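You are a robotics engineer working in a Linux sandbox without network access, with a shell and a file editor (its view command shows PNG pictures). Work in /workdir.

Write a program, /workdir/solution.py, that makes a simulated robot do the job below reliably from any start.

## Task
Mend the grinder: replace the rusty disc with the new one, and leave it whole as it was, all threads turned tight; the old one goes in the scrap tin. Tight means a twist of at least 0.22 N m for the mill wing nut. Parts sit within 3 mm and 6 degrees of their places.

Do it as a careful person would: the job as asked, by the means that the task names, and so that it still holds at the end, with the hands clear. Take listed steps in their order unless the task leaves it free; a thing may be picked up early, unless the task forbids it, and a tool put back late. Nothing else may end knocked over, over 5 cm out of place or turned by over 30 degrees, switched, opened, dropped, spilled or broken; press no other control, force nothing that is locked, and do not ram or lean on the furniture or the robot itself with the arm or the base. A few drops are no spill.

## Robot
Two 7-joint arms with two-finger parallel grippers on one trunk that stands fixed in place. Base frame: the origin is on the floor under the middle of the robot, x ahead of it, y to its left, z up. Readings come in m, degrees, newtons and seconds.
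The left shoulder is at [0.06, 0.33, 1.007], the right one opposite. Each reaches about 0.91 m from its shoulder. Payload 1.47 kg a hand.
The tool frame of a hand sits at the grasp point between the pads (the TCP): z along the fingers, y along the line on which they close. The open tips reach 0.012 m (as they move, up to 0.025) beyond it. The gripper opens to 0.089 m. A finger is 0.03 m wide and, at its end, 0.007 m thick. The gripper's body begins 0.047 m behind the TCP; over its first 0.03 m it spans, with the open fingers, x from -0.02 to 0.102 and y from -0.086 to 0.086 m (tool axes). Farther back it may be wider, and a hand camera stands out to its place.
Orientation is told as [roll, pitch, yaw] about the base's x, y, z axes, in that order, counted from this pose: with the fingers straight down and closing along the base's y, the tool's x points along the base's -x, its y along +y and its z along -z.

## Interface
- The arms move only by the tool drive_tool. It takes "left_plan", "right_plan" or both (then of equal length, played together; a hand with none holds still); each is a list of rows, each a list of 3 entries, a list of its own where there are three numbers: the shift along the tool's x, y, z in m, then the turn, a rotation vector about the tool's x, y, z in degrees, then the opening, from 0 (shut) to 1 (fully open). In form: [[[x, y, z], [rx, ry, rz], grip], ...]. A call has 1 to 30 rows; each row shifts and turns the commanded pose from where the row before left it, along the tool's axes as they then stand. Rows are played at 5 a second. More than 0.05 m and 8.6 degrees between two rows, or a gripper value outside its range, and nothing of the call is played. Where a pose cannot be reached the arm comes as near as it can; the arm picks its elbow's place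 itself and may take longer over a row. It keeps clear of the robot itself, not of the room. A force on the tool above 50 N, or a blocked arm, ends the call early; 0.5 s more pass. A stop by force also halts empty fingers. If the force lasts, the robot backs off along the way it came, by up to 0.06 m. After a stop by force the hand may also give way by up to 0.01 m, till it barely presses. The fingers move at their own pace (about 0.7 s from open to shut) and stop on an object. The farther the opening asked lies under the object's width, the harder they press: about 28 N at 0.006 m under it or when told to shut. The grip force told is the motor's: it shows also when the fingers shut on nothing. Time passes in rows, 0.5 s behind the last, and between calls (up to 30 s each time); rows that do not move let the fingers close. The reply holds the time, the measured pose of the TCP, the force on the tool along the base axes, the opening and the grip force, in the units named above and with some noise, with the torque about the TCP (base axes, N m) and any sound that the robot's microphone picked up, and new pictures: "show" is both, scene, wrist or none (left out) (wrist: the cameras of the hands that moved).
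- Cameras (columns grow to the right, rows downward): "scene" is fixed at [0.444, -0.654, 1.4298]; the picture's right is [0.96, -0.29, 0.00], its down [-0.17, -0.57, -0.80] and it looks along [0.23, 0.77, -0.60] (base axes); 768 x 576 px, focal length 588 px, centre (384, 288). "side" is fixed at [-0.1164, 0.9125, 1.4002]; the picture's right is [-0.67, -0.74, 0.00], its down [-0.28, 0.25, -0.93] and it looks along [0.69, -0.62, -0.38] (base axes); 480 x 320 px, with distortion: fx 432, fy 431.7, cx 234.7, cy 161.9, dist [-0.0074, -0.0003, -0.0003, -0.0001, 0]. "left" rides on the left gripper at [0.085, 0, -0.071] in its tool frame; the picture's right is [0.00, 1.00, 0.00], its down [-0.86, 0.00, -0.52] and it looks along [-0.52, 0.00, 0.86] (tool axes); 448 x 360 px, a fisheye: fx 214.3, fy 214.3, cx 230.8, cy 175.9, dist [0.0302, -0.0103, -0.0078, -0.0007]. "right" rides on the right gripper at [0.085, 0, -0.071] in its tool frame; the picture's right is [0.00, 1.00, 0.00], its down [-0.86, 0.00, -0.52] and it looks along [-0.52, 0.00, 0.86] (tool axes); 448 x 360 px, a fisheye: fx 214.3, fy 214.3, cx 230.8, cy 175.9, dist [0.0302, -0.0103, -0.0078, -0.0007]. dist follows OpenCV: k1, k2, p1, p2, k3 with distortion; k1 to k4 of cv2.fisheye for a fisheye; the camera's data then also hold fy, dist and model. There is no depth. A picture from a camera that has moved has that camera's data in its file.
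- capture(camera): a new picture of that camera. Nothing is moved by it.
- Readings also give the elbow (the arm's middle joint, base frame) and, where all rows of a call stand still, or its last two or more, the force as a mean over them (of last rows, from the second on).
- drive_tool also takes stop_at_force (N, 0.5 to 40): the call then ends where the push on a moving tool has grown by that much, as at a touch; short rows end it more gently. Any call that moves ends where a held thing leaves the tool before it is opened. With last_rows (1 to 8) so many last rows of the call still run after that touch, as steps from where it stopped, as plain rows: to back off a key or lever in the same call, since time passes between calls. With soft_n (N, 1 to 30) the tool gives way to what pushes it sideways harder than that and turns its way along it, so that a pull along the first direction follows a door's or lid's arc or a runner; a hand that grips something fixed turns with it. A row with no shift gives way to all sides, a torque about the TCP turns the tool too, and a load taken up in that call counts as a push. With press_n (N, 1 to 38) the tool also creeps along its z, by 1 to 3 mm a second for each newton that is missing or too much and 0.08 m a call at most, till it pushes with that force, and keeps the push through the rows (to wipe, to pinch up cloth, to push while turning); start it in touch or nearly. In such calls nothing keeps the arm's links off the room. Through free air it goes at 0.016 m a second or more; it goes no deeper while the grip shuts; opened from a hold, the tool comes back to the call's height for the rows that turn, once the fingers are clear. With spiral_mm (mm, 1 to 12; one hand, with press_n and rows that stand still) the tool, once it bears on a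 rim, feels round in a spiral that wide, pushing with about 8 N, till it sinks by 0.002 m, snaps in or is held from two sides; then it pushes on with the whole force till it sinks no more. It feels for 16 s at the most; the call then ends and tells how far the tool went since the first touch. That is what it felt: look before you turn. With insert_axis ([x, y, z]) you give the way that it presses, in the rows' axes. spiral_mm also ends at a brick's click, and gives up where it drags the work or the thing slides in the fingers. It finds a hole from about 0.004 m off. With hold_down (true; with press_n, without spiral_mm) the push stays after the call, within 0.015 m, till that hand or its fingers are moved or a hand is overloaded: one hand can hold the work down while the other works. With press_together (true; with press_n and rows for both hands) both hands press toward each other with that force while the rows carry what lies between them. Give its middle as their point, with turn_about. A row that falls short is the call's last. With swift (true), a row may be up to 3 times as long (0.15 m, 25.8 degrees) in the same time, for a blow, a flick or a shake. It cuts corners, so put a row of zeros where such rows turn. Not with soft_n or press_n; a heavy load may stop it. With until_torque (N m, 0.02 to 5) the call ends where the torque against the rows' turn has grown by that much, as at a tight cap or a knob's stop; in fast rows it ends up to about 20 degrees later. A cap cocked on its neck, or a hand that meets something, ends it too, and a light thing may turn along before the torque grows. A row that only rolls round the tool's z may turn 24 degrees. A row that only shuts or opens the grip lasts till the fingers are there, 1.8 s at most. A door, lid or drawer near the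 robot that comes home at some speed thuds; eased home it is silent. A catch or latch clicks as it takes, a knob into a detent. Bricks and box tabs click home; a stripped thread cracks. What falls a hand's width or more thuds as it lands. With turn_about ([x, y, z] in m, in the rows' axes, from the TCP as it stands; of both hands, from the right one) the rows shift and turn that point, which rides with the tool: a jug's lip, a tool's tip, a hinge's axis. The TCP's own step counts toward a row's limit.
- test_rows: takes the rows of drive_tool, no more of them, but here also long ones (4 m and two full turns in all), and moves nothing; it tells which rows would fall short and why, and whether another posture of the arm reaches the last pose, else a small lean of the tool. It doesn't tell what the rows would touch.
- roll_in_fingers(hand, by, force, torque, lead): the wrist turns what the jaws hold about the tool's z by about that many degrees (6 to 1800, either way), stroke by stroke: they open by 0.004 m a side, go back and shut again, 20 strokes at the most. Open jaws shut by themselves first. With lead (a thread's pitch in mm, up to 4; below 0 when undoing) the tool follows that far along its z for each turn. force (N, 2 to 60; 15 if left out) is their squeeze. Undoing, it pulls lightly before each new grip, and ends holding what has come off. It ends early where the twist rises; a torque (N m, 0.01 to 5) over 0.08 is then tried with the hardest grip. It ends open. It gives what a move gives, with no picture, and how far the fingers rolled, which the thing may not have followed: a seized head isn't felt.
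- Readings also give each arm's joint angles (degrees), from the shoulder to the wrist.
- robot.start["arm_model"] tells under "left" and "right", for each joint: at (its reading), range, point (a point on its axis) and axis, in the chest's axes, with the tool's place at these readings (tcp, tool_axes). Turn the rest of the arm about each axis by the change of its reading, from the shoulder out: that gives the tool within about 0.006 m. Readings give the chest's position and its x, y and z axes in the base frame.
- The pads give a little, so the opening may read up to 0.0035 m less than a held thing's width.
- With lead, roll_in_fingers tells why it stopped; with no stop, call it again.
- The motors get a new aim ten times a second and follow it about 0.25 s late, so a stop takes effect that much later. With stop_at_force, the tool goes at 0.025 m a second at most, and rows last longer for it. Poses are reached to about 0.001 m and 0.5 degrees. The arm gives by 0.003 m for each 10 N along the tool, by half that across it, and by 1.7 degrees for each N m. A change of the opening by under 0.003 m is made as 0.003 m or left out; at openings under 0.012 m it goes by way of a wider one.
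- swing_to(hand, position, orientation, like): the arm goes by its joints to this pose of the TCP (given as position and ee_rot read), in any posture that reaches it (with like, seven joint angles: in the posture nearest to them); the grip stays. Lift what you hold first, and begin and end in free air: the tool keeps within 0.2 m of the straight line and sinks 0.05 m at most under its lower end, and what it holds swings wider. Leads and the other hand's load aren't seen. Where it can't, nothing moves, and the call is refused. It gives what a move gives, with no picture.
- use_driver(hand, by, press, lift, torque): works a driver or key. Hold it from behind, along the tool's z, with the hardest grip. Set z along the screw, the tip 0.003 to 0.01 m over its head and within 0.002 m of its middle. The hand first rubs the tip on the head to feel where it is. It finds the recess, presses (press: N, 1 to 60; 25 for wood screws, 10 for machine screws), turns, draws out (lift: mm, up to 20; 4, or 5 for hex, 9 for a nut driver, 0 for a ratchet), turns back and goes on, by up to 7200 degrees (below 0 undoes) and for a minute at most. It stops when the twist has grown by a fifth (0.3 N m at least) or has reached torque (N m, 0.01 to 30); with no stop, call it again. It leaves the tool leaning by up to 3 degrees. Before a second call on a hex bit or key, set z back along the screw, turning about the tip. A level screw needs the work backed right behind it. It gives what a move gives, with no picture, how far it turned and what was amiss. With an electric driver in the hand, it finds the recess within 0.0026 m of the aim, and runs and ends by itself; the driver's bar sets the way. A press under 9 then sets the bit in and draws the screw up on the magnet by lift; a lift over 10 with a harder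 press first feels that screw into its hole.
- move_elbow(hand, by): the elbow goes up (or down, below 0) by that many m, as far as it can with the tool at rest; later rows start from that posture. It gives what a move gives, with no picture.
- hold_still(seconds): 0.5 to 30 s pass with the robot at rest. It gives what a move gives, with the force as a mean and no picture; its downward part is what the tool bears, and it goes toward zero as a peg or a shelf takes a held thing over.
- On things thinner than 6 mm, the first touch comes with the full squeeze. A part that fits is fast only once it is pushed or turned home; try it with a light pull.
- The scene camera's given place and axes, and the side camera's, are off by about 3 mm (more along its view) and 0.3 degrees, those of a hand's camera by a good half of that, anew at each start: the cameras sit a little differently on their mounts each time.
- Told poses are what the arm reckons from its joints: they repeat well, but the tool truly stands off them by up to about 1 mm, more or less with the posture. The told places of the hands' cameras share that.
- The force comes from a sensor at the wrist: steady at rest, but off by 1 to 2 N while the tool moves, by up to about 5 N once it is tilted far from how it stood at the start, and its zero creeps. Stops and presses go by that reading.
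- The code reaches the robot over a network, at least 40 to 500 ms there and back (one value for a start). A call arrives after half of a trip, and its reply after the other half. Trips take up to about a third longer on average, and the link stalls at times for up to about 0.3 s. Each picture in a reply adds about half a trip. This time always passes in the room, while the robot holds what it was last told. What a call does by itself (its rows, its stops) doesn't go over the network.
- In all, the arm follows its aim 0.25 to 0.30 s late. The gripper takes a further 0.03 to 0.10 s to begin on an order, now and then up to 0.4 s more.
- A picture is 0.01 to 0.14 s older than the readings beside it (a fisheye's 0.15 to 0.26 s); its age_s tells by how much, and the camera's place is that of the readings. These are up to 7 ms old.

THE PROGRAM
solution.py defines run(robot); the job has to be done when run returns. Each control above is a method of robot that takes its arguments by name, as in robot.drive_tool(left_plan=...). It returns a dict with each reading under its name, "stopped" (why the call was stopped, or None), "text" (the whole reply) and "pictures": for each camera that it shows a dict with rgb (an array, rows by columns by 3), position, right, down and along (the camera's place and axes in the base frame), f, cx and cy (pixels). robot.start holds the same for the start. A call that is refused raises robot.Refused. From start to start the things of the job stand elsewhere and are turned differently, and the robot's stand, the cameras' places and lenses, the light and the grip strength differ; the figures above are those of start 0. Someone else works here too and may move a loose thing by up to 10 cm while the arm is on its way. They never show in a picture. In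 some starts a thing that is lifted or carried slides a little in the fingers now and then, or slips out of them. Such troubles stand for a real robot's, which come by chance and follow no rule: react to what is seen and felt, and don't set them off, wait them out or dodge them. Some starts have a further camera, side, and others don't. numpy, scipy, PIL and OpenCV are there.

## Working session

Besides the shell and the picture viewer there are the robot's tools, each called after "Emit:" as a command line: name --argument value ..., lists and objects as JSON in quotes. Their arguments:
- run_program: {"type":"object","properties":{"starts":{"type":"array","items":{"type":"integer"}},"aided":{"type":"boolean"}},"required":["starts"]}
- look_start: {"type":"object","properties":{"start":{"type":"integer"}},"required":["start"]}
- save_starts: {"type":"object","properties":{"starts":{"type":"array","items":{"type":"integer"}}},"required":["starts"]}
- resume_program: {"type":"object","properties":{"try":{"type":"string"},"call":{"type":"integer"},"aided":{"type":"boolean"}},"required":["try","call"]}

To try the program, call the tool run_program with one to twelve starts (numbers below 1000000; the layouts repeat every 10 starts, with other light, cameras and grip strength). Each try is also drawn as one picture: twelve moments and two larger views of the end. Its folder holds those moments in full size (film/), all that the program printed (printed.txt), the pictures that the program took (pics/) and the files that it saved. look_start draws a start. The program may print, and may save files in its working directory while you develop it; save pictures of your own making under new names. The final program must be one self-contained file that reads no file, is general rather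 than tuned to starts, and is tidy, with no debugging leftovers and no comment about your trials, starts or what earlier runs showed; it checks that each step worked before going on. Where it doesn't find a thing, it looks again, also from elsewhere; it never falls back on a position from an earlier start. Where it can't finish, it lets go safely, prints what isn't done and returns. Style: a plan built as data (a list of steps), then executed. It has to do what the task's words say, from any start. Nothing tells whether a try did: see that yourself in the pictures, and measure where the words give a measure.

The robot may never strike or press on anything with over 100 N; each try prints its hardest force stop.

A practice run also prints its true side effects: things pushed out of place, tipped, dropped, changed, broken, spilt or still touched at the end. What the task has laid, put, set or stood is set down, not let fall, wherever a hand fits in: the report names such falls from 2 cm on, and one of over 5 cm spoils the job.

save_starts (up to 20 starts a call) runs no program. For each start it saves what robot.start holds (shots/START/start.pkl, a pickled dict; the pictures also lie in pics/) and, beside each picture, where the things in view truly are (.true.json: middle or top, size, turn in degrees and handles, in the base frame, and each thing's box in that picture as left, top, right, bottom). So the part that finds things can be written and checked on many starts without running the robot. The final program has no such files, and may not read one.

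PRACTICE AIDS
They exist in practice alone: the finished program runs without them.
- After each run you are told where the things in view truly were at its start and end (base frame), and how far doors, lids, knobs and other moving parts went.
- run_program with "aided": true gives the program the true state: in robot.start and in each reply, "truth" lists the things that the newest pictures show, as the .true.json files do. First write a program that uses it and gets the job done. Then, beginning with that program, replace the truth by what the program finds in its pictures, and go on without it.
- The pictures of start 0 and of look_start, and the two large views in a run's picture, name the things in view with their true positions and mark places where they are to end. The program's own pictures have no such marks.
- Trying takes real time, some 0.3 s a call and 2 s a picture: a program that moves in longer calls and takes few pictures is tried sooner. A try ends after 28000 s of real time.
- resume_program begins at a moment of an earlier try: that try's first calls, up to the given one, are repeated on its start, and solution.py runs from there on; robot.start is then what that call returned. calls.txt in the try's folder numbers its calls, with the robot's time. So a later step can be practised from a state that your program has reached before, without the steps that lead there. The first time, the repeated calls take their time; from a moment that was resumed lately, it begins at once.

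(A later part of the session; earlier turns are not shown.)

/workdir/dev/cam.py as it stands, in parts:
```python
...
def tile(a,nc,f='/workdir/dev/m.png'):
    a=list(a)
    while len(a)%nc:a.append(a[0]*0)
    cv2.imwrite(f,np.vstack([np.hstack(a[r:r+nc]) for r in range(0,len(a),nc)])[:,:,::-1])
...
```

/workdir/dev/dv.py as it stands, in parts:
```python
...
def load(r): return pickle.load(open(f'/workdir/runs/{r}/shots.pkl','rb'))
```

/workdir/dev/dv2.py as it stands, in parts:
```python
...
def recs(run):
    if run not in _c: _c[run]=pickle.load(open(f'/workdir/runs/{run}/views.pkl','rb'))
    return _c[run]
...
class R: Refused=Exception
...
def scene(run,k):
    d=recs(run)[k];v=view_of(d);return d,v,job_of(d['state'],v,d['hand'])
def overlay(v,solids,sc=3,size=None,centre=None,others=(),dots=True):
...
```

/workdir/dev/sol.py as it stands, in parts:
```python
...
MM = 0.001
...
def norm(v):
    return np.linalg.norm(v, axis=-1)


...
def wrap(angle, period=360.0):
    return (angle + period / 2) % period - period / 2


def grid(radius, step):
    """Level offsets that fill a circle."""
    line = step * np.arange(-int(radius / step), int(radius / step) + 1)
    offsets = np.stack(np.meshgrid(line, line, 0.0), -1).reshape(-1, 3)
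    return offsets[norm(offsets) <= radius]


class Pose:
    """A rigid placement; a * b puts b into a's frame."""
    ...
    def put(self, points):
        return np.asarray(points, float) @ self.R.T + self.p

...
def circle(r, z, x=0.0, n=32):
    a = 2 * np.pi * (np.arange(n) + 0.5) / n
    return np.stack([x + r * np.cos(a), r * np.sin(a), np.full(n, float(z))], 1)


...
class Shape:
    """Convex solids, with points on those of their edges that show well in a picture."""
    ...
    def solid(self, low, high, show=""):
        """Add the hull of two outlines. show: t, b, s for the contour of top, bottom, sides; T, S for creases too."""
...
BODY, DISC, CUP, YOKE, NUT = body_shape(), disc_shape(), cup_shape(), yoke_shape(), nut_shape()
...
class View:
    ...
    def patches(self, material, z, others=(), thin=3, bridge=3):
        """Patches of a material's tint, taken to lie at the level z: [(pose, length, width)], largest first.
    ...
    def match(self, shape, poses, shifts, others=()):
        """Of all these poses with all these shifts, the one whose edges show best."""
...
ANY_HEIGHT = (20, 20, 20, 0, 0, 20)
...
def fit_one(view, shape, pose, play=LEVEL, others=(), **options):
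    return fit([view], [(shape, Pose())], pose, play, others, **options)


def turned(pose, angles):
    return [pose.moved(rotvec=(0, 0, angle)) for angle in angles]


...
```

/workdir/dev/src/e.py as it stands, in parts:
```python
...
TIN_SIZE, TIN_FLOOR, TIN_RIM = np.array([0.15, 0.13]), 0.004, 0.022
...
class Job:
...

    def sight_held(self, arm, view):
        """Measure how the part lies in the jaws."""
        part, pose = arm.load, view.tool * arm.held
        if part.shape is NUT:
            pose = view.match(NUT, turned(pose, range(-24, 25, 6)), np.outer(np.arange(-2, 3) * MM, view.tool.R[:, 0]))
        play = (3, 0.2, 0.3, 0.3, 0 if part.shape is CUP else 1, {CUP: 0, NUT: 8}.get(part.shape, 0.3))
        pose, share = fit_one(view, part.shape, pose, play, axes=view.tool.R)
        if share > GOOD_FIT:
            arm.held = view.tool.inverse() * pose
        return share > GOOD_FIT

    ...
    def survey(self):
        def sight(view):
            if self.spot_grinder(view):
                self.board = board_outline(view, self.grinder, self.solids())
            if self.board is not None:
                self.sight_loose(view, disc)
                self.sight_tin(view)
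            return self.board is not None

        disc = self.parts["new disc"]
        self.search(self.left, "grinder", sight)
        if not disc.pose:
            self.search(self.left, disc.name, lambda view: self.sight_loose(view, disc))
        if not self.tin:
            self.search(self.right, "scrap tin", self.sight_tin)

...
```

View /workdir/dev/m.png

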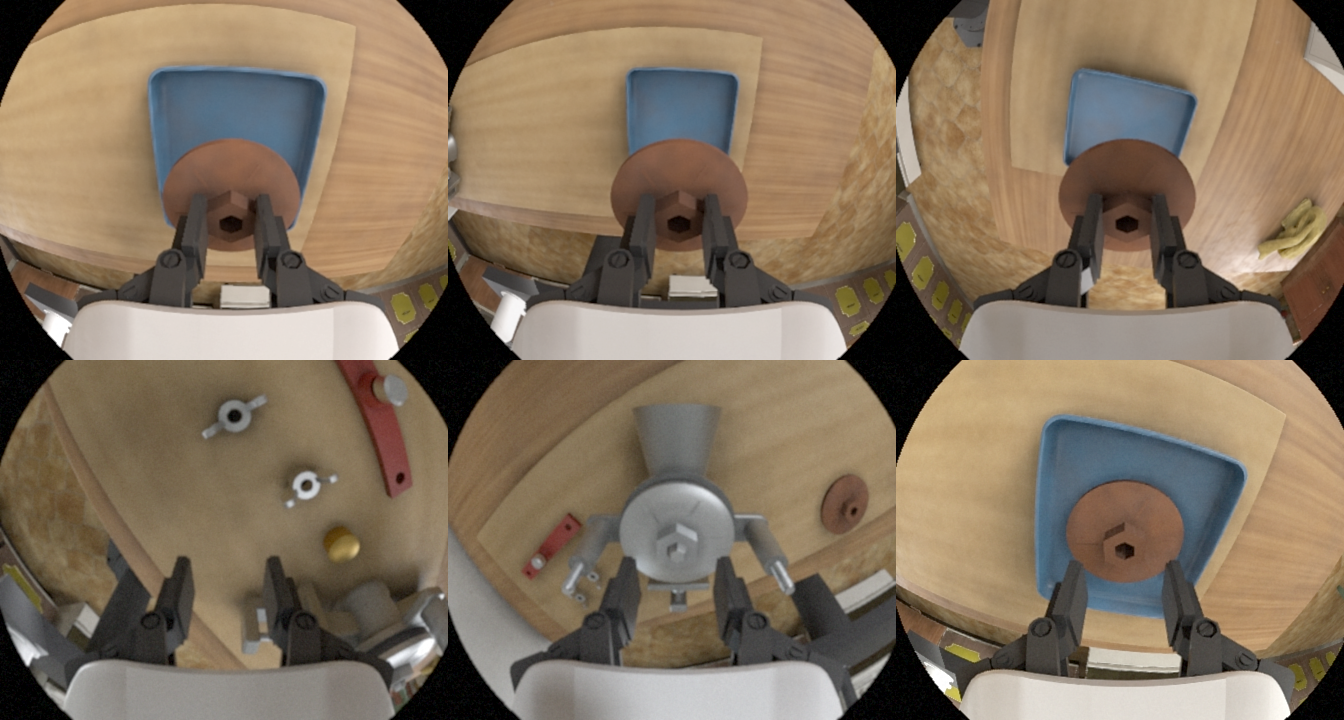

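```bash
cd /workdir/dev; cat > t3.py <<'EOF'
from dv2 import *
KEY=dict(D='disc',C='cup',Y='yoke',N='nut');H=dict(D=.0105,C=.008,Y=.017,N=.011)
def held(v,part,held0,zs=(0,),zp=.3):
    pose=v.tool*held0
    poses=turned(pose,range(-24,25,6)) if part.shape is NUT else [pose]
    sh=np.vstack([grid(.004,.0008)+(0,0,z*MM) for z in zs])
    pose=v.match(part.shape,poses,sh@v.tool.R.T)
    play=(3,1.5,zp,0.3,0 if part.shape is CUP else 1,{CUP:0,NUT:8}.get(part.shape,.3))
    return fit_one(v,part.shape,pose,play,axes=v.tool.R)
for s in range(40,50):
    r=f'012_start{s}';o=[]
    for k,d in enumerate(recs(r)):
        for f in d['fits']:
            if 'sight_held' in f[5]:
                d,v,j=scene(r,k);a=getattr(j,d['hand']);p0,s0=held(v,a.load,a.held);p,sh=held(v,a.load,a.held,(0,2,4,6),3);h=v.tool.R.T@(p.p-p0.p)*1e3
                q=p0.put([0,0,H[f[0]]]);t=min([t for t in d['truth'] if KEY[f[0]] in t['name']],key=lambda t:norm(q-t['centre']))
                o.append(f"{f[0]}{'' if d['hand']=='left' else 'r'} {s0:.2f}>{sh:.2f} z{h[2]:.1f}/{(q[2]-t['centre'][2]-(j.level-.73))*1e3:.1f}|")
    print(s,' '.join(o))
EOF
python t3.py
```

```text
40 N 0.89>0.83 z2.2/0.5| N 0.88>0.89 z-0.0/0.2| Y 0.52>0.92 z4.0/3.5| C 0.93>0.95 z0.7/0.0| D 0.76>0.76 z0.2/-0.3| D 0.83>0.83 z-0.0/0.6| C 0.89>0.94 z1.4/0.7| Y 0.90>0.92 z0.4/0.2| N 0.86>0.84 z1.9/0.0| N 0.82>0.79 z1.8/-0.6| Dr 0.97>0.97 z0.0/-0.1|
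41 N 0.89>0.88 z1.7/-0.3| N 0.77>0.83 z2.4/3.3| Y 0.66>0.89 z2.1/2.0| C 0.93>0.92 z1.3/0.3| D 0.71>0.72 z0.2/0.4| D 0.81>0.82 z-0.1/0.4| C 0.85>0.93 z1.4/-0.1| Y 0.93>0.93 z0.3/-0.6| N 0.89>0.89 z0.6/0.8| N 0.86>0.86 z-0.2/0.6| Dr 0.47>0.97 z2.7/-0.1|
42 N 0.76>0.78 z0.4/0.2| N 0.70>0.76 z1.8/1.6| Y 0.92>0.92 z0.1/-0.2| C 0.87>0.90 z0.7/0.4|
43 N 0.86>0.87 z-0.6/-1.8| N 0.88>0.89 z0.1/-0.5| Y 0.93>0.92 z-0.3/-0.3| C 0.89>0.91 z0.4/-0.4| D 0.70>0.70 z-0.2/-0.1| D 0.88>0.88 z-0.3/-0.2| C 0.90>0.90 z0.1/-0.9| Y 0.67>0.95 z2.4/1.5| Y 0.68>0.94 z2.1/1.4| Y 0.67>0.92 z1.9/1.8| N 0.75>0.76 z0.3/-1.6| N 0.89>0.87 z0.2/-0.6| Dr 0.87>0.88 z0.2/0.1|
44 N 0.84>0.82 z1.5/-0.0| N 0.84>0.88 z0.8/-0.0| Y 0.93>0.94 z-0.3/-1.3| C 1.00>1.00 z0.3/-0.4| D 0.80>0.80 z-0.2/0.0| D 0.87>0.87 z-0.1/-0.6| C 0.96>0.98 z1.4/-0.3| Y 0.94>0.95 z0.4/-0.7| N 0.88>0.89 z0.1/-0.2| N 0.95>0.94 z0.0/-0.1| Dr 0.58>0.95 z2.0/-0.5|
45 N 0.82>0.84 z-0.2/-0.4| N 0.93>0.94 z-0.2/-0.1| Y 0.88>0.88 z0.0/-1.0| C 0.95>0.95 z0.2/-0.4| D 0.78>0.78 z-0.1/-0.6| D 0.88>0.88 z-0.0/0.2| C 0.91>0.91 z0.4/-1.0| Y 0.91>0.94 z0.6/0.2| N 0.95>0.96 z0.4/0.0| N 0.90>0.90 z0.2/0.2|
46 N 0.86>0.87 z-0.3/-0.4| N 0.87>0.88 z-0.3/-0.2| Y 0.92>0.93 z-0.2/-1.0| C 0.92>0.93 z0.3/0.2| D 0.74>0.74 z-0.1/0.1| D 0.77>0.75 z-0.4/-0.8| D 0.79>0.76 z-0.6/0.1| D 0.89>0.88 z-0.3/-0.2| C 0.84>0.86 z0.5/-0.9| Y 0.93>0.93 z0.3/-0.4| N 0.89>0.90 z-0.1/-0.7| N 0.91>0.91 z0.1/0.2| N 0.90>0.90 z-0.1/-0.4| N 0.91>0.90 z1.0/-0.1| N 0.89>0.89 z-0.3/-0.8| N 0.92>0.92 z-0.3/-0.0| N 0.90>0.90 z-0.2/0.4| N 0.92>0.91 z-0.0/-0.4|
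47 N 0.75>0.75 z-0.3/-0.5| N 0.70>0.69 z0.2/-0.6| Y 0.50>0.87 z3.6/3.0| C 0.81>0.94 z2.1/-0.8| D 0.76>0.76 z0.1/-0.0| D 0.81>0.81 z-0.3/-0.3|
48 N 0.92>0.92 z-0.1/-0.2| N 0.90>0.88 z1.2/-0.0| Y 0.86>0.86 z-0.0/-0.0| C 0.87>0.87 z0.0/0.1| D 0.95>0.95 z0.1/-0.2| D 0.74>0.73 z-0.2/-0.4| C 0.90>0.91 z0.1/-0.4| Y 0.87>0.91 z0.5/-0.3| N 0.92>0.93 z1.1/0.1| N 0.97>0.98 z1.5/0.0| Dr 0.94>0.95 z0.2/-0.2|
49 N 0.81>0.80 z-0.4/-1.1| N 0.82>0.78 z0.9/-0.2| Y 0.90>0.90 z-0.2/-0.6| C 0.90>0.90 z0.1/-0.1| D 0.71>0.71 z-0.1/0.2| D 0.88>0.88 z-0.2/0.4| C 0.95>0.95 z0.1/-0.5| Y 0.91>0.90 z0.3/-0.0| N 0.86>0.88 z0.4/-0.4| N 0.84>0.85 z-0.2/-0.9|
```

```bash
cd /workdir/dev; cat > t4.py <<'EOF'
from dv2 import *
def rounded(a,b,r,z):
    c=circle(r,z,n=16);return c+np.sign(c)*[a-r,b-r,0]
def tin(a=75,b=65,r=11,t=0,z=22): return Shape(2.5).solid(rounded(a-t,b-t,r,z-3),rounded(a,b,r,z),'t')
items=[]
for s in range(40,50):
    r=f'012_start{s}'
    ks=[k for k,d in enumerate(recs(r)) if d['who'].startswith('scrap')][:2]
    items+=[(r,k) for k in ks]
items+=[('012_start44',39)]
ims=[];sc=[scene(*i) for i in items]
for a,b,r in ((75,65,11),(76,66,11),(74,64,11),(75,65,15),(75,65,8)):
    T=tin(a,b,r);o=[]
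    for d,v,j in sc:
        t=[t for t in d['truth'] if t['name']=='scrap tin'][0];c=t.get('top',t.get('centre'))
        oth=[(x.load.shape,v.tool*x.held) for x in j.arms if x.load]
        p,_,_=v.patches('blue',j.level+TIN_RIM,bridge=15)[0]
        p=v.match(T,turned(Pose((*p.p[:2],j.level),yaw=p.yaw),(-4,0,4,86,90,94)),grid(.04,.003),oth)
        p,sh=fit_one(v,T,p,ANY_HEIGHT,oth);o.append(f'{sh:.2f}'+(f'({(p.p[0]-c[0])*1e3:.0f},{(p.p[1]-c[1])*1e3:.0f},{(p.p[2]-.73)*1e3:.0f},{wrap(p.yaw-t["yaw"],180):.0f})' if r==11 and a==75 else ''))
        if (a,r)==(75,11): ims.append(overlay(v,[(T,p)],1.5,(440,400),others=oth))
    print(a,b,r,*o)
tile(ims[:6],3)
EOF
python t4.py
```

```text
75 65 11 0.94(-2,1,0,-90) 1.00(-3,1,0,90) 0.96(-1,0,-3,90) 0.97(-1,1,-2,90) 0.96(1,1,-1,-90) 0.96(1,1,-1,-90) 1.00(0,-0,-2,-90) 0.96(-0,-0,-3,-90) 1.00(-1,-3,-1,89) 0.98(-1,-3,-3,90) 0.96(1,3,-1,-90) 0.99(1,3,-1,-90) 0.99(-0,-0,-0,89) 1.00(-1,-0,-1,90) 1.00(-0,-0,-3,-90)
76 66 11 0.92 1.00 0.97 0.95 0.97 0.97 1.00 0.47 0.99 0.65 0.97 0.99 0.94 1.00 1.00
74 64 11 0.93 1.00 0.98 0.97 0.96 0.95 1.00 0.96 1.00 1.00 0.96 0.96 0.99 1.00 1.00
75 65 15 0.92 0.99 0.97 0.97 0.97 1.00 0.99 0.98 0.97 0.96 0.97 0.98 0.99 0.93 1.00
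75 65 8 0.88 0.93 0.90 0.91 0.95 0.89 0.97 0.96 0.90 0.91 0.93 0.93 0.86 0.89 1.00
```

```bash
cd /workdir/dev && ls -la . src && cat src/a.py src/b.py
```

```text
.:
total 11968
drwxr-xr-x 4 agent agent    4096 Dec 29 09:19 .
drwxr-xr-x 8 agent agent    4096 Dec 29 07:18 ..
-rwxr-xr-x 1 agent agent     313 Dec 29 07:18 build.sh
-rw-r--r-- 1 agent agent    1537 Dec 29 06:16 cam.py
-rw-r--r-- 1 agent agent     719 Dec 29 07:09 dims.json
-rw-r--r-- 1 agent agent    1027 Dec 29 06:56 dv.py
-rw-r--r-- 1 agent agent    2186 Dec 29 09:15 dv2.py
-rw-r--r-- 1 agent agent     981 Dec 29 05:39 e1.py
-rw-r--r-- 1 agent agent    1224 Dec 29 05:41 e2.py
-rw-r--r-- 1 agent agent     748 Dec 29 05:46 e3.py
-rw-r--r-- 1 agent agent    1824 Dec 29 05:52 e4.py
-rw-r--r-- 1 agent agent    1485 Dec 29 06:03 e5.py
-rw-r--r-- 1 agent agent    3568 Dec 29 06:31 e6.py
-rw-r--r-- 1 agent agent    1152 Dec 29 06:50 e7.py
-rw-r--r-- 1 agent agent    1596 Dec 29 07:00 e8.py
-rw-r--r-- 1 agent agent    5142 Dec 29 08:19 hooks.py
-rw-r--r-- 1 agent agent      46 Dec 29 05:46 last.sh
-rwxr-xr-x 1 agent agent     314 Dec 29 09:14 lg.sh
-rw-r--r-- 1 agent agent    3998 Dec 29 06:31 lib0.py
-rw-r--r-- 1 agent agent 1187404 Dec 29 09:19 m.png
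-rw-r--r-- 1 agent agent 3380187 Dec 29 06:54 m2.png
-rw-r--r-- 1 agent agent     672 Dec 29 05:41 mont.py
-rw-r--r-- 1 agent agent     955 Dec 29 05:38 sheet.py
-rw-r--r-- 1 agent agent 3145919 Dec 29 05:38 sheet0.png
-rw-r--r-- 1 agent agent 3120924 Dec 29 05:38 sheet1.png
-rw-r--r-- 1 agent agent   55650 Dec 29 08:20 sol.py
drwxr-xr-x 2 agent agent    4096 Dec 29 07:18 src
drwxr-xr-x 2 agent agent    4096 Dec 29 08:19 src_v1
-rw-r--r-- 1 agent agent    2060 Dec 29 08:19 t1.py
-rw-r--r-- 1 agent agent     662 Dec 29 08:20 t2.py
-rw-r--r-- 1 agent agent    1087 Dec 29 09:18 t3.py
-rw-r--r-- 1 agent agent    1183 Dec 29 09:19 t4.py
-rw-r--r-- 1 agent agent    6518 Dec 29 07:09 tune.py
-rw-r--r-- 1 agent agent     550 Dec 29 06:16 v1.py
-rw-r--r-- 1 agent agent     376 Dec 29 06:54 v2.py
-rw-r--r-- 1 agent agent     966 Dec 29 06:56 v3.py
-rw-r--r-- 1 agent agent     164 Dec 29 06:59 v4.py
-rw-r--r-- 1 agent agent     324 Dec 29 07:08 v5.py
-rw-r--r-- 1 agent agent    1702 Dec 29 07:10 v6.py
-rw-r--r-- 1 agent agent   13317 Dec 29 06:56 vis.py
-rw-r--r-- 1 agent agent 1190308 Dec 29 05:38 z.png

src:
total 72
drwxr-xr-x 2 agent agent  4096 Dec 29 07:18 .
drwxr-xr-x 4 agent agent  4096 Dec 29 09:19 ..
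-rw-r--r-- 1 agent agent  2083 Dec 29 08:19 a.py
-rw-r--r-- 1 agent agent  6189 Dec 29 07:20 b.py
-rw-r--r-- 1 agent agent 10618 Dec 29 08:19 c.py
-rw-r--r-- 1 agent agent  6060 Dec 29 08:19 d.py
-rw-r--r-- 1 agent agent 30700 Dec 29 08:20 e.py
"""Mend the corn grinder: swap its rusty disc for the new one and put the old one in the scrap tin.

Things are found by their colour in the hand cameras, then measured by fitting models of their edges.
The job is the list PLAN at the end of this file. Lengths are in m (shapes in mm), angles in degrees.
"""
from contextlib import suppress
from dataclasses import dataclass

import cv2
import numpy as np
from scipy.spatial import cKDTree
from scipy.spatial.transform import Rotation

MM = 0.001
UP = np.array([0.0, 0.0, 1.0])


class Setback(Exception):
    """A step didn't work this time."""


# ---------------------------------------------------------------- geometry

def turn(rotvec):
    return Rotation.from_rotvec(np.asarray(rotvec, float), degrees=True).as_matrix()


def norm(v):
    return np.linalg.norm(v, axis=-1)


def unit(v):
    return v / np.maximum(norm(v), 1e-12)[..., None]


def bearing(v):
    return float(np.degrees(np.arctan2(v[1], v[0])))


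def wrap(angle, period=360.0):
    return (angle + period / 2) % period - period / 2


def grid(radius, step):
    """Level offsets that fill a circle."""
    line = step * np.arange(-int(radius / step), int(radius / step) + 1)
    offsets = np.stack(np.meshgrid(line, line, 0.0), -1).reshape(-1, 3)
    return offsets[norm(offsets) <= radius]


class Pose:
    """A rigid placement; a * b puts b into a's frame."""

    def __init__(self, p=(0, 0, 0), R=None, yaw=0.0):
        self.p = np.array(p, float)
        self.R = turn([0, 0, yaw]) if R is None else R

    def __mul__(self, other):
        return Pose(self.put(other.p), self.R @ other.R)

    def inverse(self):
        return Pose(-self.R.T @ self.p, self.R.T)

    def put(self, points):
        return np.asarray(points, float) @ self.R.T + self.p

    def moved(self, shift=(0, 0, 0), rotvec=(0, 0, 0)):
        return Pose(self.p + shift, turn(rotvec) @ self.R)

    @property
    def yaw(self):
        return bearing(self.R[:, 0])

    @property
    def tilt(self):
        return float(np.degrees(np.arccos(np.clip(self.R[2, 2], -1, 1))))


# ---------------------------------------------------------------- shapes (mm)

def circle(r, z, x=0.0, n=32):
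    a = 2 * np.pi * (np.arange(n) + 0.5) / n
    return np.stack([x + r * np.cos(a), r * np.sin(a), np.full(n, float(z))], 1)


def hexagon(flats, z):
    return circle(flats / np.sqrt(3), z, n=6)


def box(x0, x1, y0, y1, z0, z1):
    return [np.array([[x0, y0, z], [x1, y0, z], [x1, y1, z], [x0, y1, z]], float) for z in (z0, z1)]


def along(a, b, spacing):
    n = max(1, round(norm(b - a) / spacing))
    return a + np.outer((np.arange(n) + 0.5) / n, b - a)


class Shape:
    """Convex solids, with points on those of their edges that show well in a picture."""

    def __init__(self, spacing=1.5):
        self.spacing = spacing * MM
        self.solids, self.hulls = [], []
        self.edges = np.zeros((0, 13))  # point, direction, the normals of its two faces, whether a crease counts
        self.points = np.zeros((0, 3))

    def edge(self, a, b, normal1, normal2, crease):
        points = along(a, b, self.spacing)
        rest = np.tile(np.r_[unit(b - a), normal1, normal2, crease], (len(points), 1))
        self.edges = np.vstack([self.edges, np.hstack([points, rest])])

    def solid(self, low, high, show=""):
        """Add the hull of two outlines. show: t, b, s for the contour of top, bottom, sides; T, S for creases too."""
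        low, high = low * MM, high * MM
        low2, high2 = np.roll(low, -1, 0), np.roll(high, -1, 0)
        up = unit(high.mean(0) - low.mean(0))
        sides = unit(np.cross(low2 - low, high - low))
        sides *= np.sign(((low - low.mean(0)) * sides).sum(1))[:, None]
        self.solids.append((np.vstack([sides, up, -up]), np.r_[(sides * low).sum(1), up @ high[0], -up @ low[0]]))
        self.hulls.append(np.vstack([low, high]))
        for i, side in enumerate(sides):
            if "t" in show.lower():
                self.edge(high[i], high2[i], side, up, "T" in show)
            if "b" in show:
                self.edge(low[i], low2[i], side, -up, False)
            if "s" in show.lower():
                self.edge(low[i], high[i], side, sides[i - 1], "S" in show)
        lines = zip([*low, *high, *low], [*low2, *high2, *high])
        points = np.vstack([self.points, low, high, *(along(a, b, 8 * MM) for a, b in lines)])
        self.points = points[np.unique(np.round(points / (6 * MM)), axis=0, return_index=True)[1]]
        return self

    def hole(self, outline):
        """Add the rim of a hole in an upward face."""
        for a, b in zip(outline * MM, np.roll(outline, -1, 0) * MM):
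            self.edge(a, b, UP, UP, True)
        return self

    def hides(self, points, eye):
        """Which of the points this shape hides from the eye (both in its own frame)."""
        hidden = np.zeros(len(points), bool)
        for normals, offsets in self.solids:
            start = points @ normals.T - offsets + 0.3 * MM
            slope = (eye - points) @ normals.T
            cross = -start / np.where(slope == 0, 1e-12, slope)
            hidden |= np.where(slope < 0, cross, 0).max(1) < np.where(slope >= 0, cross, 1).min(1)
        return hidden

    def gap(self, points):
        """About how near the points (in its own frame) come to this shape; below 0 inside it."""
        return min((points @ normals.T - offsets).max(1).min() for normals, offsets in self.solids)


STUD_X = 66
STUD_TOP = 142
KNOB_TOP = 152


def body_shape():
    s = Shape()
    s.solid(circle(27, 0), circle(27, 64))
    s.solid(circle(47.9, 64, n=48), circle(47.9, 67.8, n=48), "T")
    s.solid(circle(44, 70, n=48), circle(44, 79, n=48), "T")
    s.solid(hexagon(12, 79), hexagon(12, 105)).solid(hexagon(12, 105), hexagon(9.8, 106), "T")
    s.solid(*box(-70, 70, -12, 12, 58, 68))
    for x in (-STUD_X, STUD_X):
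        s.solid(circle(10.7, 68, x), circle(9, 118, x), "Ts")
        s.solid(circle(4.1, 118, x, 24), circle(4.1, STUD_TOP - 1, x, 24), "s")
        s.solid(circle(4.1, STUD_TOP - 1, x, 24), circle(3.1, STUD_TOP, x, 24), "T")
    hopper = [circle(r, y, n=40)[:, [0, 2, 1]] + [0, 0, 36.8] for r, y in ((22.8, 30), (36.7, 97))]
    s.solid(*hopper, "ts")
    s.solid(*box(-33.5, 33.5, -82.5, -73.7, 0, 55.8), "T")
    s.solid(*box(-11, 11, -124, -27, 0, 20))
    return s.solid(*box(-10.6, 10.6, -131.6, -119.4, 0, 45.7), "T")


def disc_shape():
    s = Shape()
    s.solid(circle(44, 0, n=48), circle(44, 5.3, n=48), "tb").solid(circle(44, 5.3), circle(17, 9))
    return s.solid(hexagon(28, 9), hexagon(28, 21), "TS").hole(hexagon(12.7, 21))


def cup_shape():
    return Shape(1.0).solid(circle(13, 0), circle(13, 13.5), "tbs").solid(circle(13, 13.5), circle(10.8, 16), "t")


def yoke_shape():
    s = Shape()
    s.solid(*box(-79, 79, -12, 12, 0, 7.2), "tbs").solid(circle(11, 8), circle(10, 18))
    s.solid(circle(8.6, 22), circle(8.6, 32.2), "ts").solid(circle(8.6, 32.2), circle(7.2, 34), "t")
    return s.hole(circle(4.5, 7.2, -STUD_X, 24)).hole(circle(4.5, 7.2, STUD_X, 24))


def nut_shape():
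    s = Shape(1.0)
    s.solid(circle(8.2, 0), circle(8.6, 11.7), "Ts").hole(circle(4.2, 11.7, n=24))
    wing = np.array([[8, 0, 2], [13.1, 0, 4.6], [18.5, 0, 11.8], [18.5, 0, 19.8], [16.2, 0, 21.6], [12, 0, 20.8],
                     [8, 0, 13.1]])
    for side in (-1, 1):
        s.solid(wing * [side, 1, 1] - [0, 2, 0], wing * [side, 1, 1] + [0, 2, 0], "tbs")
    return s


def tip_length(width):
    """How far the finger tips stand beyond the TCP at this opening."""
    return MM * np.interp(width / MM, [0, 17, 35, 45, 55, 70, 89], [24.2, 24.9, 24.4, 23.4, 21.8, 18.3, 12.1])


def hand_shape(width, with_camera=False):
    s, half, tip = Shape(), width / MM / 2, tip_length(width) / MM
    for side in (-1, 1):
        for x, inner, outer, back, front in ((16, -0.3, 8.5, -45, 0.5), (18, 4, 15, -45, -16), (20, 2, 38, -95, -36)):
            s.solid(*box(-x, x, side * (half + inner), side * (half + outer), tip + back, tip + front))
    s.solid(*box(-40, 40, -half - 42, half + 42, -200, -47))
    return s.solid(*box(40, 102, -40, 40, -200, -47)) if with_camera else s


BODY, DISC, CUP, YOKE, NUT = body_shape(), disc_shape(), cup_shape(), yoke_shape(), nut_shape()
```

```bash
cd /workdir/dev && cat src/c.py src/d.py
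```

```text
# ---------------------------------------------------------------- pictures

# log(red / green) and log(green / blue) of each material, counted from the gripper's white housing.
TINTS = {"wood": (0.20, 0.38), "dark wood": (0.29, 0.38), "tiles": (0.33, 0.55), "red": (0.85, 0.12),
         "rust": (0.44, 0.28), "steel": (0.02, 0.04), "brass": (0.25, 0.80), "blue": (-0.22, -0.19)}


class View:
    """A picture of a hand camera. mount corrects the camera's told place, in the tool's axes (mm, degrees)."""

    def __init__(self, picture, told, tool, width, mount):
        self.picture, self.told, self.tool, self.mount = picture, told, tool, mount
        self.hand = hand_shape(width)
        rgb = picture["rgb"].astype(np.float32)
        self.size = np.array(rgb.shape[1::-1])
        r, g, b = cv2.split(cv2.GaussianBlur(rgb, (0, 0), 0.6) * np.float32(100 / rgb.mean()))
        self.colour = cv2.merge([(r + g + b) / 6, r - g, g - b])
        tint = -np.diff(np.log(cv2.GaussianBlur(rgb, (0, 0), 1.0) + 6), axis=2)
        middle = self.size[0] // 2
        self.tint = tint - np.median(tint[-22:-4, middle - 35:middle + 35], (0, 1))

    @property
    def camera(self):
        return self.told.moved(self.tool.R @ self.mount[:3] * MM, self.tool.R @ self.mount[3:])

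    def bend(self, angle):
        return angle * np.polyval([*self.picture["dist"][3::-1], 1], np.minimum(angle, 1.3) ** 2)

    def project(self, points):
        camera, pic = self.camera, self.picture
        d = (points - camera.p) @ camera.R
        radius = self.bend(np.arctan2(norm(d[..., :2]), d[..., 2]))
        return unit(d[..., :2]) * radius[..., None] * (pic["f"], pic["fy"]) + (pic["cx"], pic["cy"])

    def on_level(self, pixels, z):
        """Where the rays of these pixels meet the level z."""
        camera, pic = self.camera, self.picture
        d = (pixels - (pic["cx"], pic["cy"])) / (pic["f"], pic["fy"])
        angles = np.linspace(0, 1.5, 150)
        angle = np.interp(norm(d), self.bend(angles), angles)[:, None]
        rays = np.hstack([unit(d) * np.sin(angle), np.cos(angle)]) @ camera.R.T
        return camera.p + rays * (z - camera.p[2]) / np.minimum(rays[:, 2:], -0.05)

    def inside(self, pixels):
        return ((pixels > 6) & (pixels < self.size - 6)).all(-1) & (norm(pixels - self.size / 2) < self.size[0] / 2)

    @staticmethod
    def sample(image, pixels):
        return cv2.remap(image, pixels.astype(np.float32), None, cv2.INTER_LINEAR, borderMode=cv2.BORDER_REPLICATE)

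    def free_of(self, solids):
        """Mask of the pixels that neither the hand nor the solids [(shape, pose)] cover."""
        mask = self.inside(np.indices(self.size).T).astype(np.uint8, order="C")
        for shape, pose in ((self.hand, self.tool), *solids):
            for hull in shape.hulls:
                cv2.fillConvexPoly(mask, cv2.convexHull(self.project(pose.put(hull)).round().astype(np.int32)), 0)
        return cv2.erode(mask, np.ones((5, 5), np.uint8)) > 0

    def patches(self, material, z, others=(), thin=3, bridge=3):
        """Patches of a material's tint, taken to lie at the level z: [(pose, length, width)], largest first.

        Streaks under thin pixels wide are dropped, and gaps of up to bridge pixels are closed.
        """
        labels = norm(self.tint[:, :, None] - np.array(list(TINTS.values()))).argmin(2)
        mask = ((labels == list(TINTS).index(material)) & self.free_of(others)).astype(np.uint8)
        mask = cv2.morphologyEx(mask, cv2.MORPH_OPEN, np.ones((thin, thin), np.uint8))
        mask = cv2.morphologyEx(mask, cv2.MORPH_CLOSE, np.ones((bridge, bridge), np.uint8))
        found = []
        outlines = cv2.findContours(mask, cv2.RETR_EXTERNAL, cv2.CHAIN_APPROX_NONE)[0]
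        for outline in sorted(outlines, key=cv2.contourArea, reverse=True):
            if cv2.contourArea(outline) >= 12:
                centre, (a, b), yaw = cv2.minAreaRect(self.on_level(outline[:, 0], z)[:, :2].astype(np.float32))
                found.append((Pose((*centre, z), yaw=yaw if a > b else yaw + 90), max(a, b), min(a, b)))
        return found

    def in_sight(self, points, solids):
        """Which of the points are in the picture, and behind neither the hand nor these solids."""
        seen, eye = self.inside(self.project(points)), self.camera.p
        for shape, pose in ((self.hand, self.tool), *solids):
            back = pose.inverse()
            seen[seen] = ~shape.hides(back.put(points[seen]), back.put(eye))
        return seen

    def edges(self, shape, pose, others=()):
        """The shape's edge points that show here: their indices, and their normals in the picture."""
        e = shape.edges
        sight = pose.inverse().put(self.camera.p) - e[:, :3]
        front1, front2 = (sight * e[:, 6:9]).sum(1) > 0, (sight * e[:, 9:12]).sum(1) > 0
        index = np.flatnonzero((front1 != front2) | (front1 & (e[:, 12] > 0)))
        points = pose.put(e[index, :3])
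        tangent = self.project(points + MM * e[index, 3:6] @ pose.R.T) - self.project(points)
        seen = self.in_sight(points, [(shape, pose), *others]) & (norm(tangent) > 0.12)
        return index[seen], unit(tangent[seen, ::-1] * (1, -1))

    def nearest_edge(self, pixels, normals, reach):
        """The best colour edge within reach (pixels) along each normal: its place and its strength."""
        steps = np.arange(-reach - 1.5, reach + 1.51, 0.5)
        across = pixels[:, None] + steps[:, None] * normals[:, None]
        tangent = (normals[:, ::-1] * (1, -1))[:, None]
        profile = sum(self.sample(self.colour, across + k * tangent) for k in (-1, 0, 1)) / 3
        slope = norm(profile[:, 4:] - profile[:, :-4])
        left, mid, right, steps = slope[:, :-2], slope[:, 1:-1], slope[:, 2:], steps[3:-3]
        worth = np.where((mid >= left) & (mid > right), mid * np.exp(-(steps / reach) ** 2), 0)
        best = (np.arange(len(pixels)), worth.argmax(1))
        peak = np.maximum(2 * mid[best] - left[best] - right[best], 1e-6)
        offset = steps[best[1]] + np.clip(0.25 * (right[best] - left[best]) / peak, -0.25, 0.25)
        return pixels + offset[:, None] * normals, np.where(worth[best] > 0, mid[best], 0)

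    def match(self, shape, poses, shifts, others=()):
        """Of all these poses with all these shifts, the one whose edges show best."""
        best, best_score = poses[0], 0.0
        for pose in poses:
            index, normals = self.edges(shape, pose, others)
            if len(index) >= 10:
                stride = 1 + len(index) // 160
                index, normals = index[::stride], normals[::stride]
                pixels = self.project(pose.put(shape.edges[index, :3]) + shifts[:, None])
                slope = norm(self.sample(self.colour, pixels + normals) - self.sample(self.colour, pixels - normals))
                scores = (slope / (slope + 12)).sum(1) / (len(index) + 8)
                if scores.max() > best_score:
                    best, best_score = pose.moved(shifts[scores.argmax()]), scores.max()
        return best


# How far a fit may move a pose or the camera's mount: x, y, z in mm, then the turns about them; 0 holds it.
LEVEL = (20, 20, 0, 0, 0, 20)
ANY_HEIGHT = (20, 20, 20, 0, 0, 20)
RIGID = (0, 0, 0, 0, 0, 0)
MOUNT_PLAY = (2, 2, 0, 0.2, 0.2, 0.2)


def fit(views, shapes, pose, play=LEVEL, others=(), reaches=(4, 3, 2, 2), mount_play=RIGID, axes=np.eye(3)):
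    """Move a pose till the edges of the shapes [(shape, place in that pose)] lie on those in the views.

    Gives the pose and the share of its edge points that were met. The camera's mount is corrected in place.
    """
    spread = np.array([*play, *mount_play], float)
    free = np.flatnonzero(spread)
    mount, first_mount = views[0].mount, views[0].mount.copy()
    x, share = np.zeros(12), 0.0

    def place(x):
        mount[:] = first_mount + x[6:]
        return pose.moved(axes @ x[:3] * MM, axes @ x[3:6])

    def misfit(x):
        now = place(x)
        return np.concatenate([((v.project(now.put(p)) - goal) * n).sum(1) for v, p, n, goal, _ in found])

    for reach in reaches:
        now, found = place(x), []
        solids = [(shape, now * at) for shape, at in shapes]
        for view in views:
            for k, (shape, at) in enumerate(shapes):
                index, normals = view.edges(*solids[k], [*solids[:k], *solids[k + 1:], *others])
                if len(index):
                    points = at.put(shape.edges[index, :3])
                    goal, strength = view.nearest_edge(view.project(now.put(points)), normals, reach)
                    found.append((view, points, normals, goal, strength))
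        if sum(len(f[1]) for f in found) < 15:
            return place(0 * x), 0.0
        strength = np.concatenate([f[4] for f in found])
        trust = 0.3 * strength ** 2 / (strength ** 2 + 10 ** 2)
        error = misfit(x)
        slopes = np.stack([(misfit(x + 0.05 * np.eye(12)[i]) - error) / 0.05 for i in free], 1)
        step = np.zeros(len(free))
        for _ in range(8):
            weight = trust / (1 + ((error + slopes @ step) / (0.3 * reach)) ** 2) ** 2
            normal = slopes.T @ (weight[:, None] * slopes) + np.diag(spread[free] ** -2.0)
            step = -np.linalg.solve(normal, slopes.T @ (weight * error) + x[free] / spread[free] ** 2)
        x[free] += step
        share = float(np.mean((np.abs(error + slopes @ step) < 1) & (strength > 5)))
    return place(x), share


def fit_one(view, shape, pose, play=LEVEL, others=(), **options):
    return fit([view], [(shape, Pose())], pose, play, others, **options)


def turned(pose, angles):
    return [pose.moved(rotvec=(0, 0, angle)) for angle in angles]


def board_outline(view, grinder, others):
    """The outline of the pale board that the grinder stands on."""
    pixels = np.indices(view.size).T
    distance = norm(view.on_level(pixels.reshape(-1, 2), grinder.p[2]) - grinder.p).reshape(pixels.shape[:2])
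    red, yellow = cv2.split(cv2.GaussianBlur(view.tint, (0, 0), 1.5))
    wood = view.free_of(others) & (yellow > 0.2) & (yellow < 0.55) & (distance < 0.7)
    hue, around = red / np.maximum(yellow, 0.2), wood & (distance < 0.14)
    pale = (wood & (hue < np.median(hue[around]) + 0.1)).astype(np.uint8)
    count, labels = cv2.connectedComponents(cv2.morphologyEx(pale, cv2.MORPH_OPEN, np.ones((9, 9), np.uint8)))
    touching = np.flatnonzero(np.bincount(labels[around], minlength=count)[1:] > 0.1 * around.sum()) + 1
    if not len(touching):
        return None
    return cv2.convexHull(view.on_level(pixels[np.isin(labels, touching)], grinder.p[2])[:, :2].astype(np.float32))


# ---------------------------------------------------------------- arms

# A stance is [x, y, z, yaw, lean x, lean y] of a tool. Its yaw runs on past 180; the lean is where the fingers point.
FINGERS_DOWN = np.diag([-1.0, 1.0, -1.0])
FULL_OPENING = 0.089


def stance(p, yaw, lean=(0, 0)):
    return np.array([*p, yaw, *lean], float)


def raised(s, height, yaw=0.0):
    return s + [0, 0, height, yaw, 0, 0]


def pose_of(s):
    return Pose(s[:3], turn([s[5], -s[4], 0]) @ turn([0, 0, s[3]]) @ FINGERS_DOWN)


def stance_of(pose, near_yaw):
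    fingers = pose.R[:, 2]
    lean = unit(fingers[:2]) * np.degrees(np.arctan2(norm(fingers[:2]), -fingers[2]))
    yaw = bearing((turn([-lean[1], lean[0], 0]) @ pose.R @ FINGERS_DOWN)[:, 0])
    return stance(pose.p, near_yaw + wrap(yaw - near_yaw), lean)


def camera_of(picture):
    return Pose(picture["position"], np.stack([picture[k] for k in ("right", "down", "along")], 1))


class Arm:
    """One arm with its gripper and camera. Rows count from the commanded stance, so that is kept as aim."""

    def __init__(self, robot, hand):
        self.robot, self.hand = robot, hand
        self.side = 1 if hand == "left" else -1
        self.shoulder = np.array(robot.start["chest position"]) + (0.06, 0.33 * self.side, 0)
        self.read(robot.start)
        self.aim, self.opening = self.now.copy(), self.width
        self.tool_in_camera = camera_of(robot.start["pictures"][hand]).inverse() * self.tool
        self.mount = np.zeros(6)
        self.load, self.held = None, None  # the part in the jaws, and its pose in the tool's frame

    def read(self, reply):
        def reading(name):
            return np.array(reply[f"{self.hand}_{name}"], float)

        rotation = Rotation.from_euler("xyz", reading("ee_rot"), degrees=True).as_matrix()
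        self.tool = Pose(reading("position"), rotation @ FINGERS_DOWN)
        self.width, self.force, self.twist = float(reading("width")), reading("wrist_force"), reading("wrist_torque")[2]
        roll = self.side * reading("joint angles")[6]
        self.now = stance_of(self.tool, 180 * self.side + roll)
        self.yaw_range = self.now[3] - roll + np.array([-168, 168])

    def look(self):
        picture = self.robot.capture(camera=self.hand)["pictures"][self.hand]
        told = camera_of(picture)
        return View(picture, told, told * self.tool_in_camera, self.width, self.mount)

    def outward(self, p):
        return unit(p[:2] - self.shoulder[:2])

    def easy_yaw(self, p):
        """The yaw at this place that leaves the wrist about in the middle of its range."""
        return 180 * self.side + bearing(self.outward(p))

    def spare_reach(self, s):
        """How much farther out the tool could go, with a margin."""
        wrist = s[:3] - 0.247 * pose_of(s).R[:, 2] - self.shoulder
        return np.sqrt(max(0.6488 ** 2 - wrist[2] ** 2, 0)) + 0.068 - norm(wrist[:2])

    def leaned(self, s, direction=None):
        """The stance, leaned outward (or that way) just enough to be in reach."""
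        step = np.r_[0, 0, 0, 0, self.outward(s) if direction is None else direction]
        return next((s + k * step for k in range(60) if self.spare_reach(s + k * step) >= 0), s + 60 * step)

    def drawn_in(self, s):
        """The stance, moved toward the shoulder just enough to be in reach."""
        return s + np.r_[min(self.spare_reach(s), 0) * self.outward(s), 0, 0, 0, 0]

    def play(self, way, **options):
        """Drive through these stances, one to a row. Tells whether the move was stopped."""
        for first in range(0, len(way), 30):
            rows, last = [], pose_of(self.aim)
            for self.aim in way[first:first + 30]:
                step, last = last.inverse() * pose_of(self.aim), pose_of(self.aim)
                rows.append([step.p.tolist(), Rotation.from_matrix(step.R).as_rotvec(degrees=True).tolist(),
                             min(self.opening / FULL_OPENING, 1.0)])
            reply = self.robot.drive_tool(**{self.hand + "_plan": rows}, **options)
            self.read(reply)
            stopped = bool(reply["stopped"])
            short = norm(self.now[:3] - self.aim[:3]) > 7 * MM or norm(self.now[3:] - self.aim[3:]) > 5
            if stopped or short or "press_n" in options:
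                self.aim = self.now.copy()
            if self.load and self.width < self.load.width / 2:
                part, self.load = self.load, None
                part.lost = True
                raise Setback(f"the {part.name} slipped out of the fingers")
            if stopped:
                return True
            if short and "press_n" not in options:
                raise Setback(f"the {self.hand} arm fell short of its aim")
        return False

    def line(self, goal, start=None, step=0.035, angle=8.0):
        start = self.aim if start is None else start
        change = goal - start
        count = int(np.ceil(max(norm(change[:3]) / step, norm(change[3:]) / angle, 1e-9)))
        return [start + change * (k + 1) / count for k in range(count)]

    def go(self, *goals):
        """Move through free air by way of these stances: long turns on the spot, and slower on the way down."""
        way = [self.aim]
        for goal in goals:
            if abs(goal[3] - way[-1][3]) > 60:
                way += self.line(raised(way[-1], 0, goal[3] - way[-1][3]), way[-1], angle=22.5)
            way += self.line(goal, way[-1], step=0.018 if way[-1][2] - goal[2] > norm((goal - way[-1])[:2]) else 0.035)
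        if self.play(way[1:] + way[-1:]):
            raise Setback(f"the {self.hand} arm met something on its way")
        self.aim = self.aim + 0.4 * (self.now - self.aim)

    def feel(self, goal, force, step=0.004):
        """Move slowly toward a stance; tells whether a touch ended the move."""
        return self.play(self.line(goal, step=step), stop_at_force=force)

    def jaws(self, opening):
        self.opening = opening
        self.play([self.aim])

    def twist_at_rest(self):
        self.play([self.aim] * 2)
        return self.twist
```

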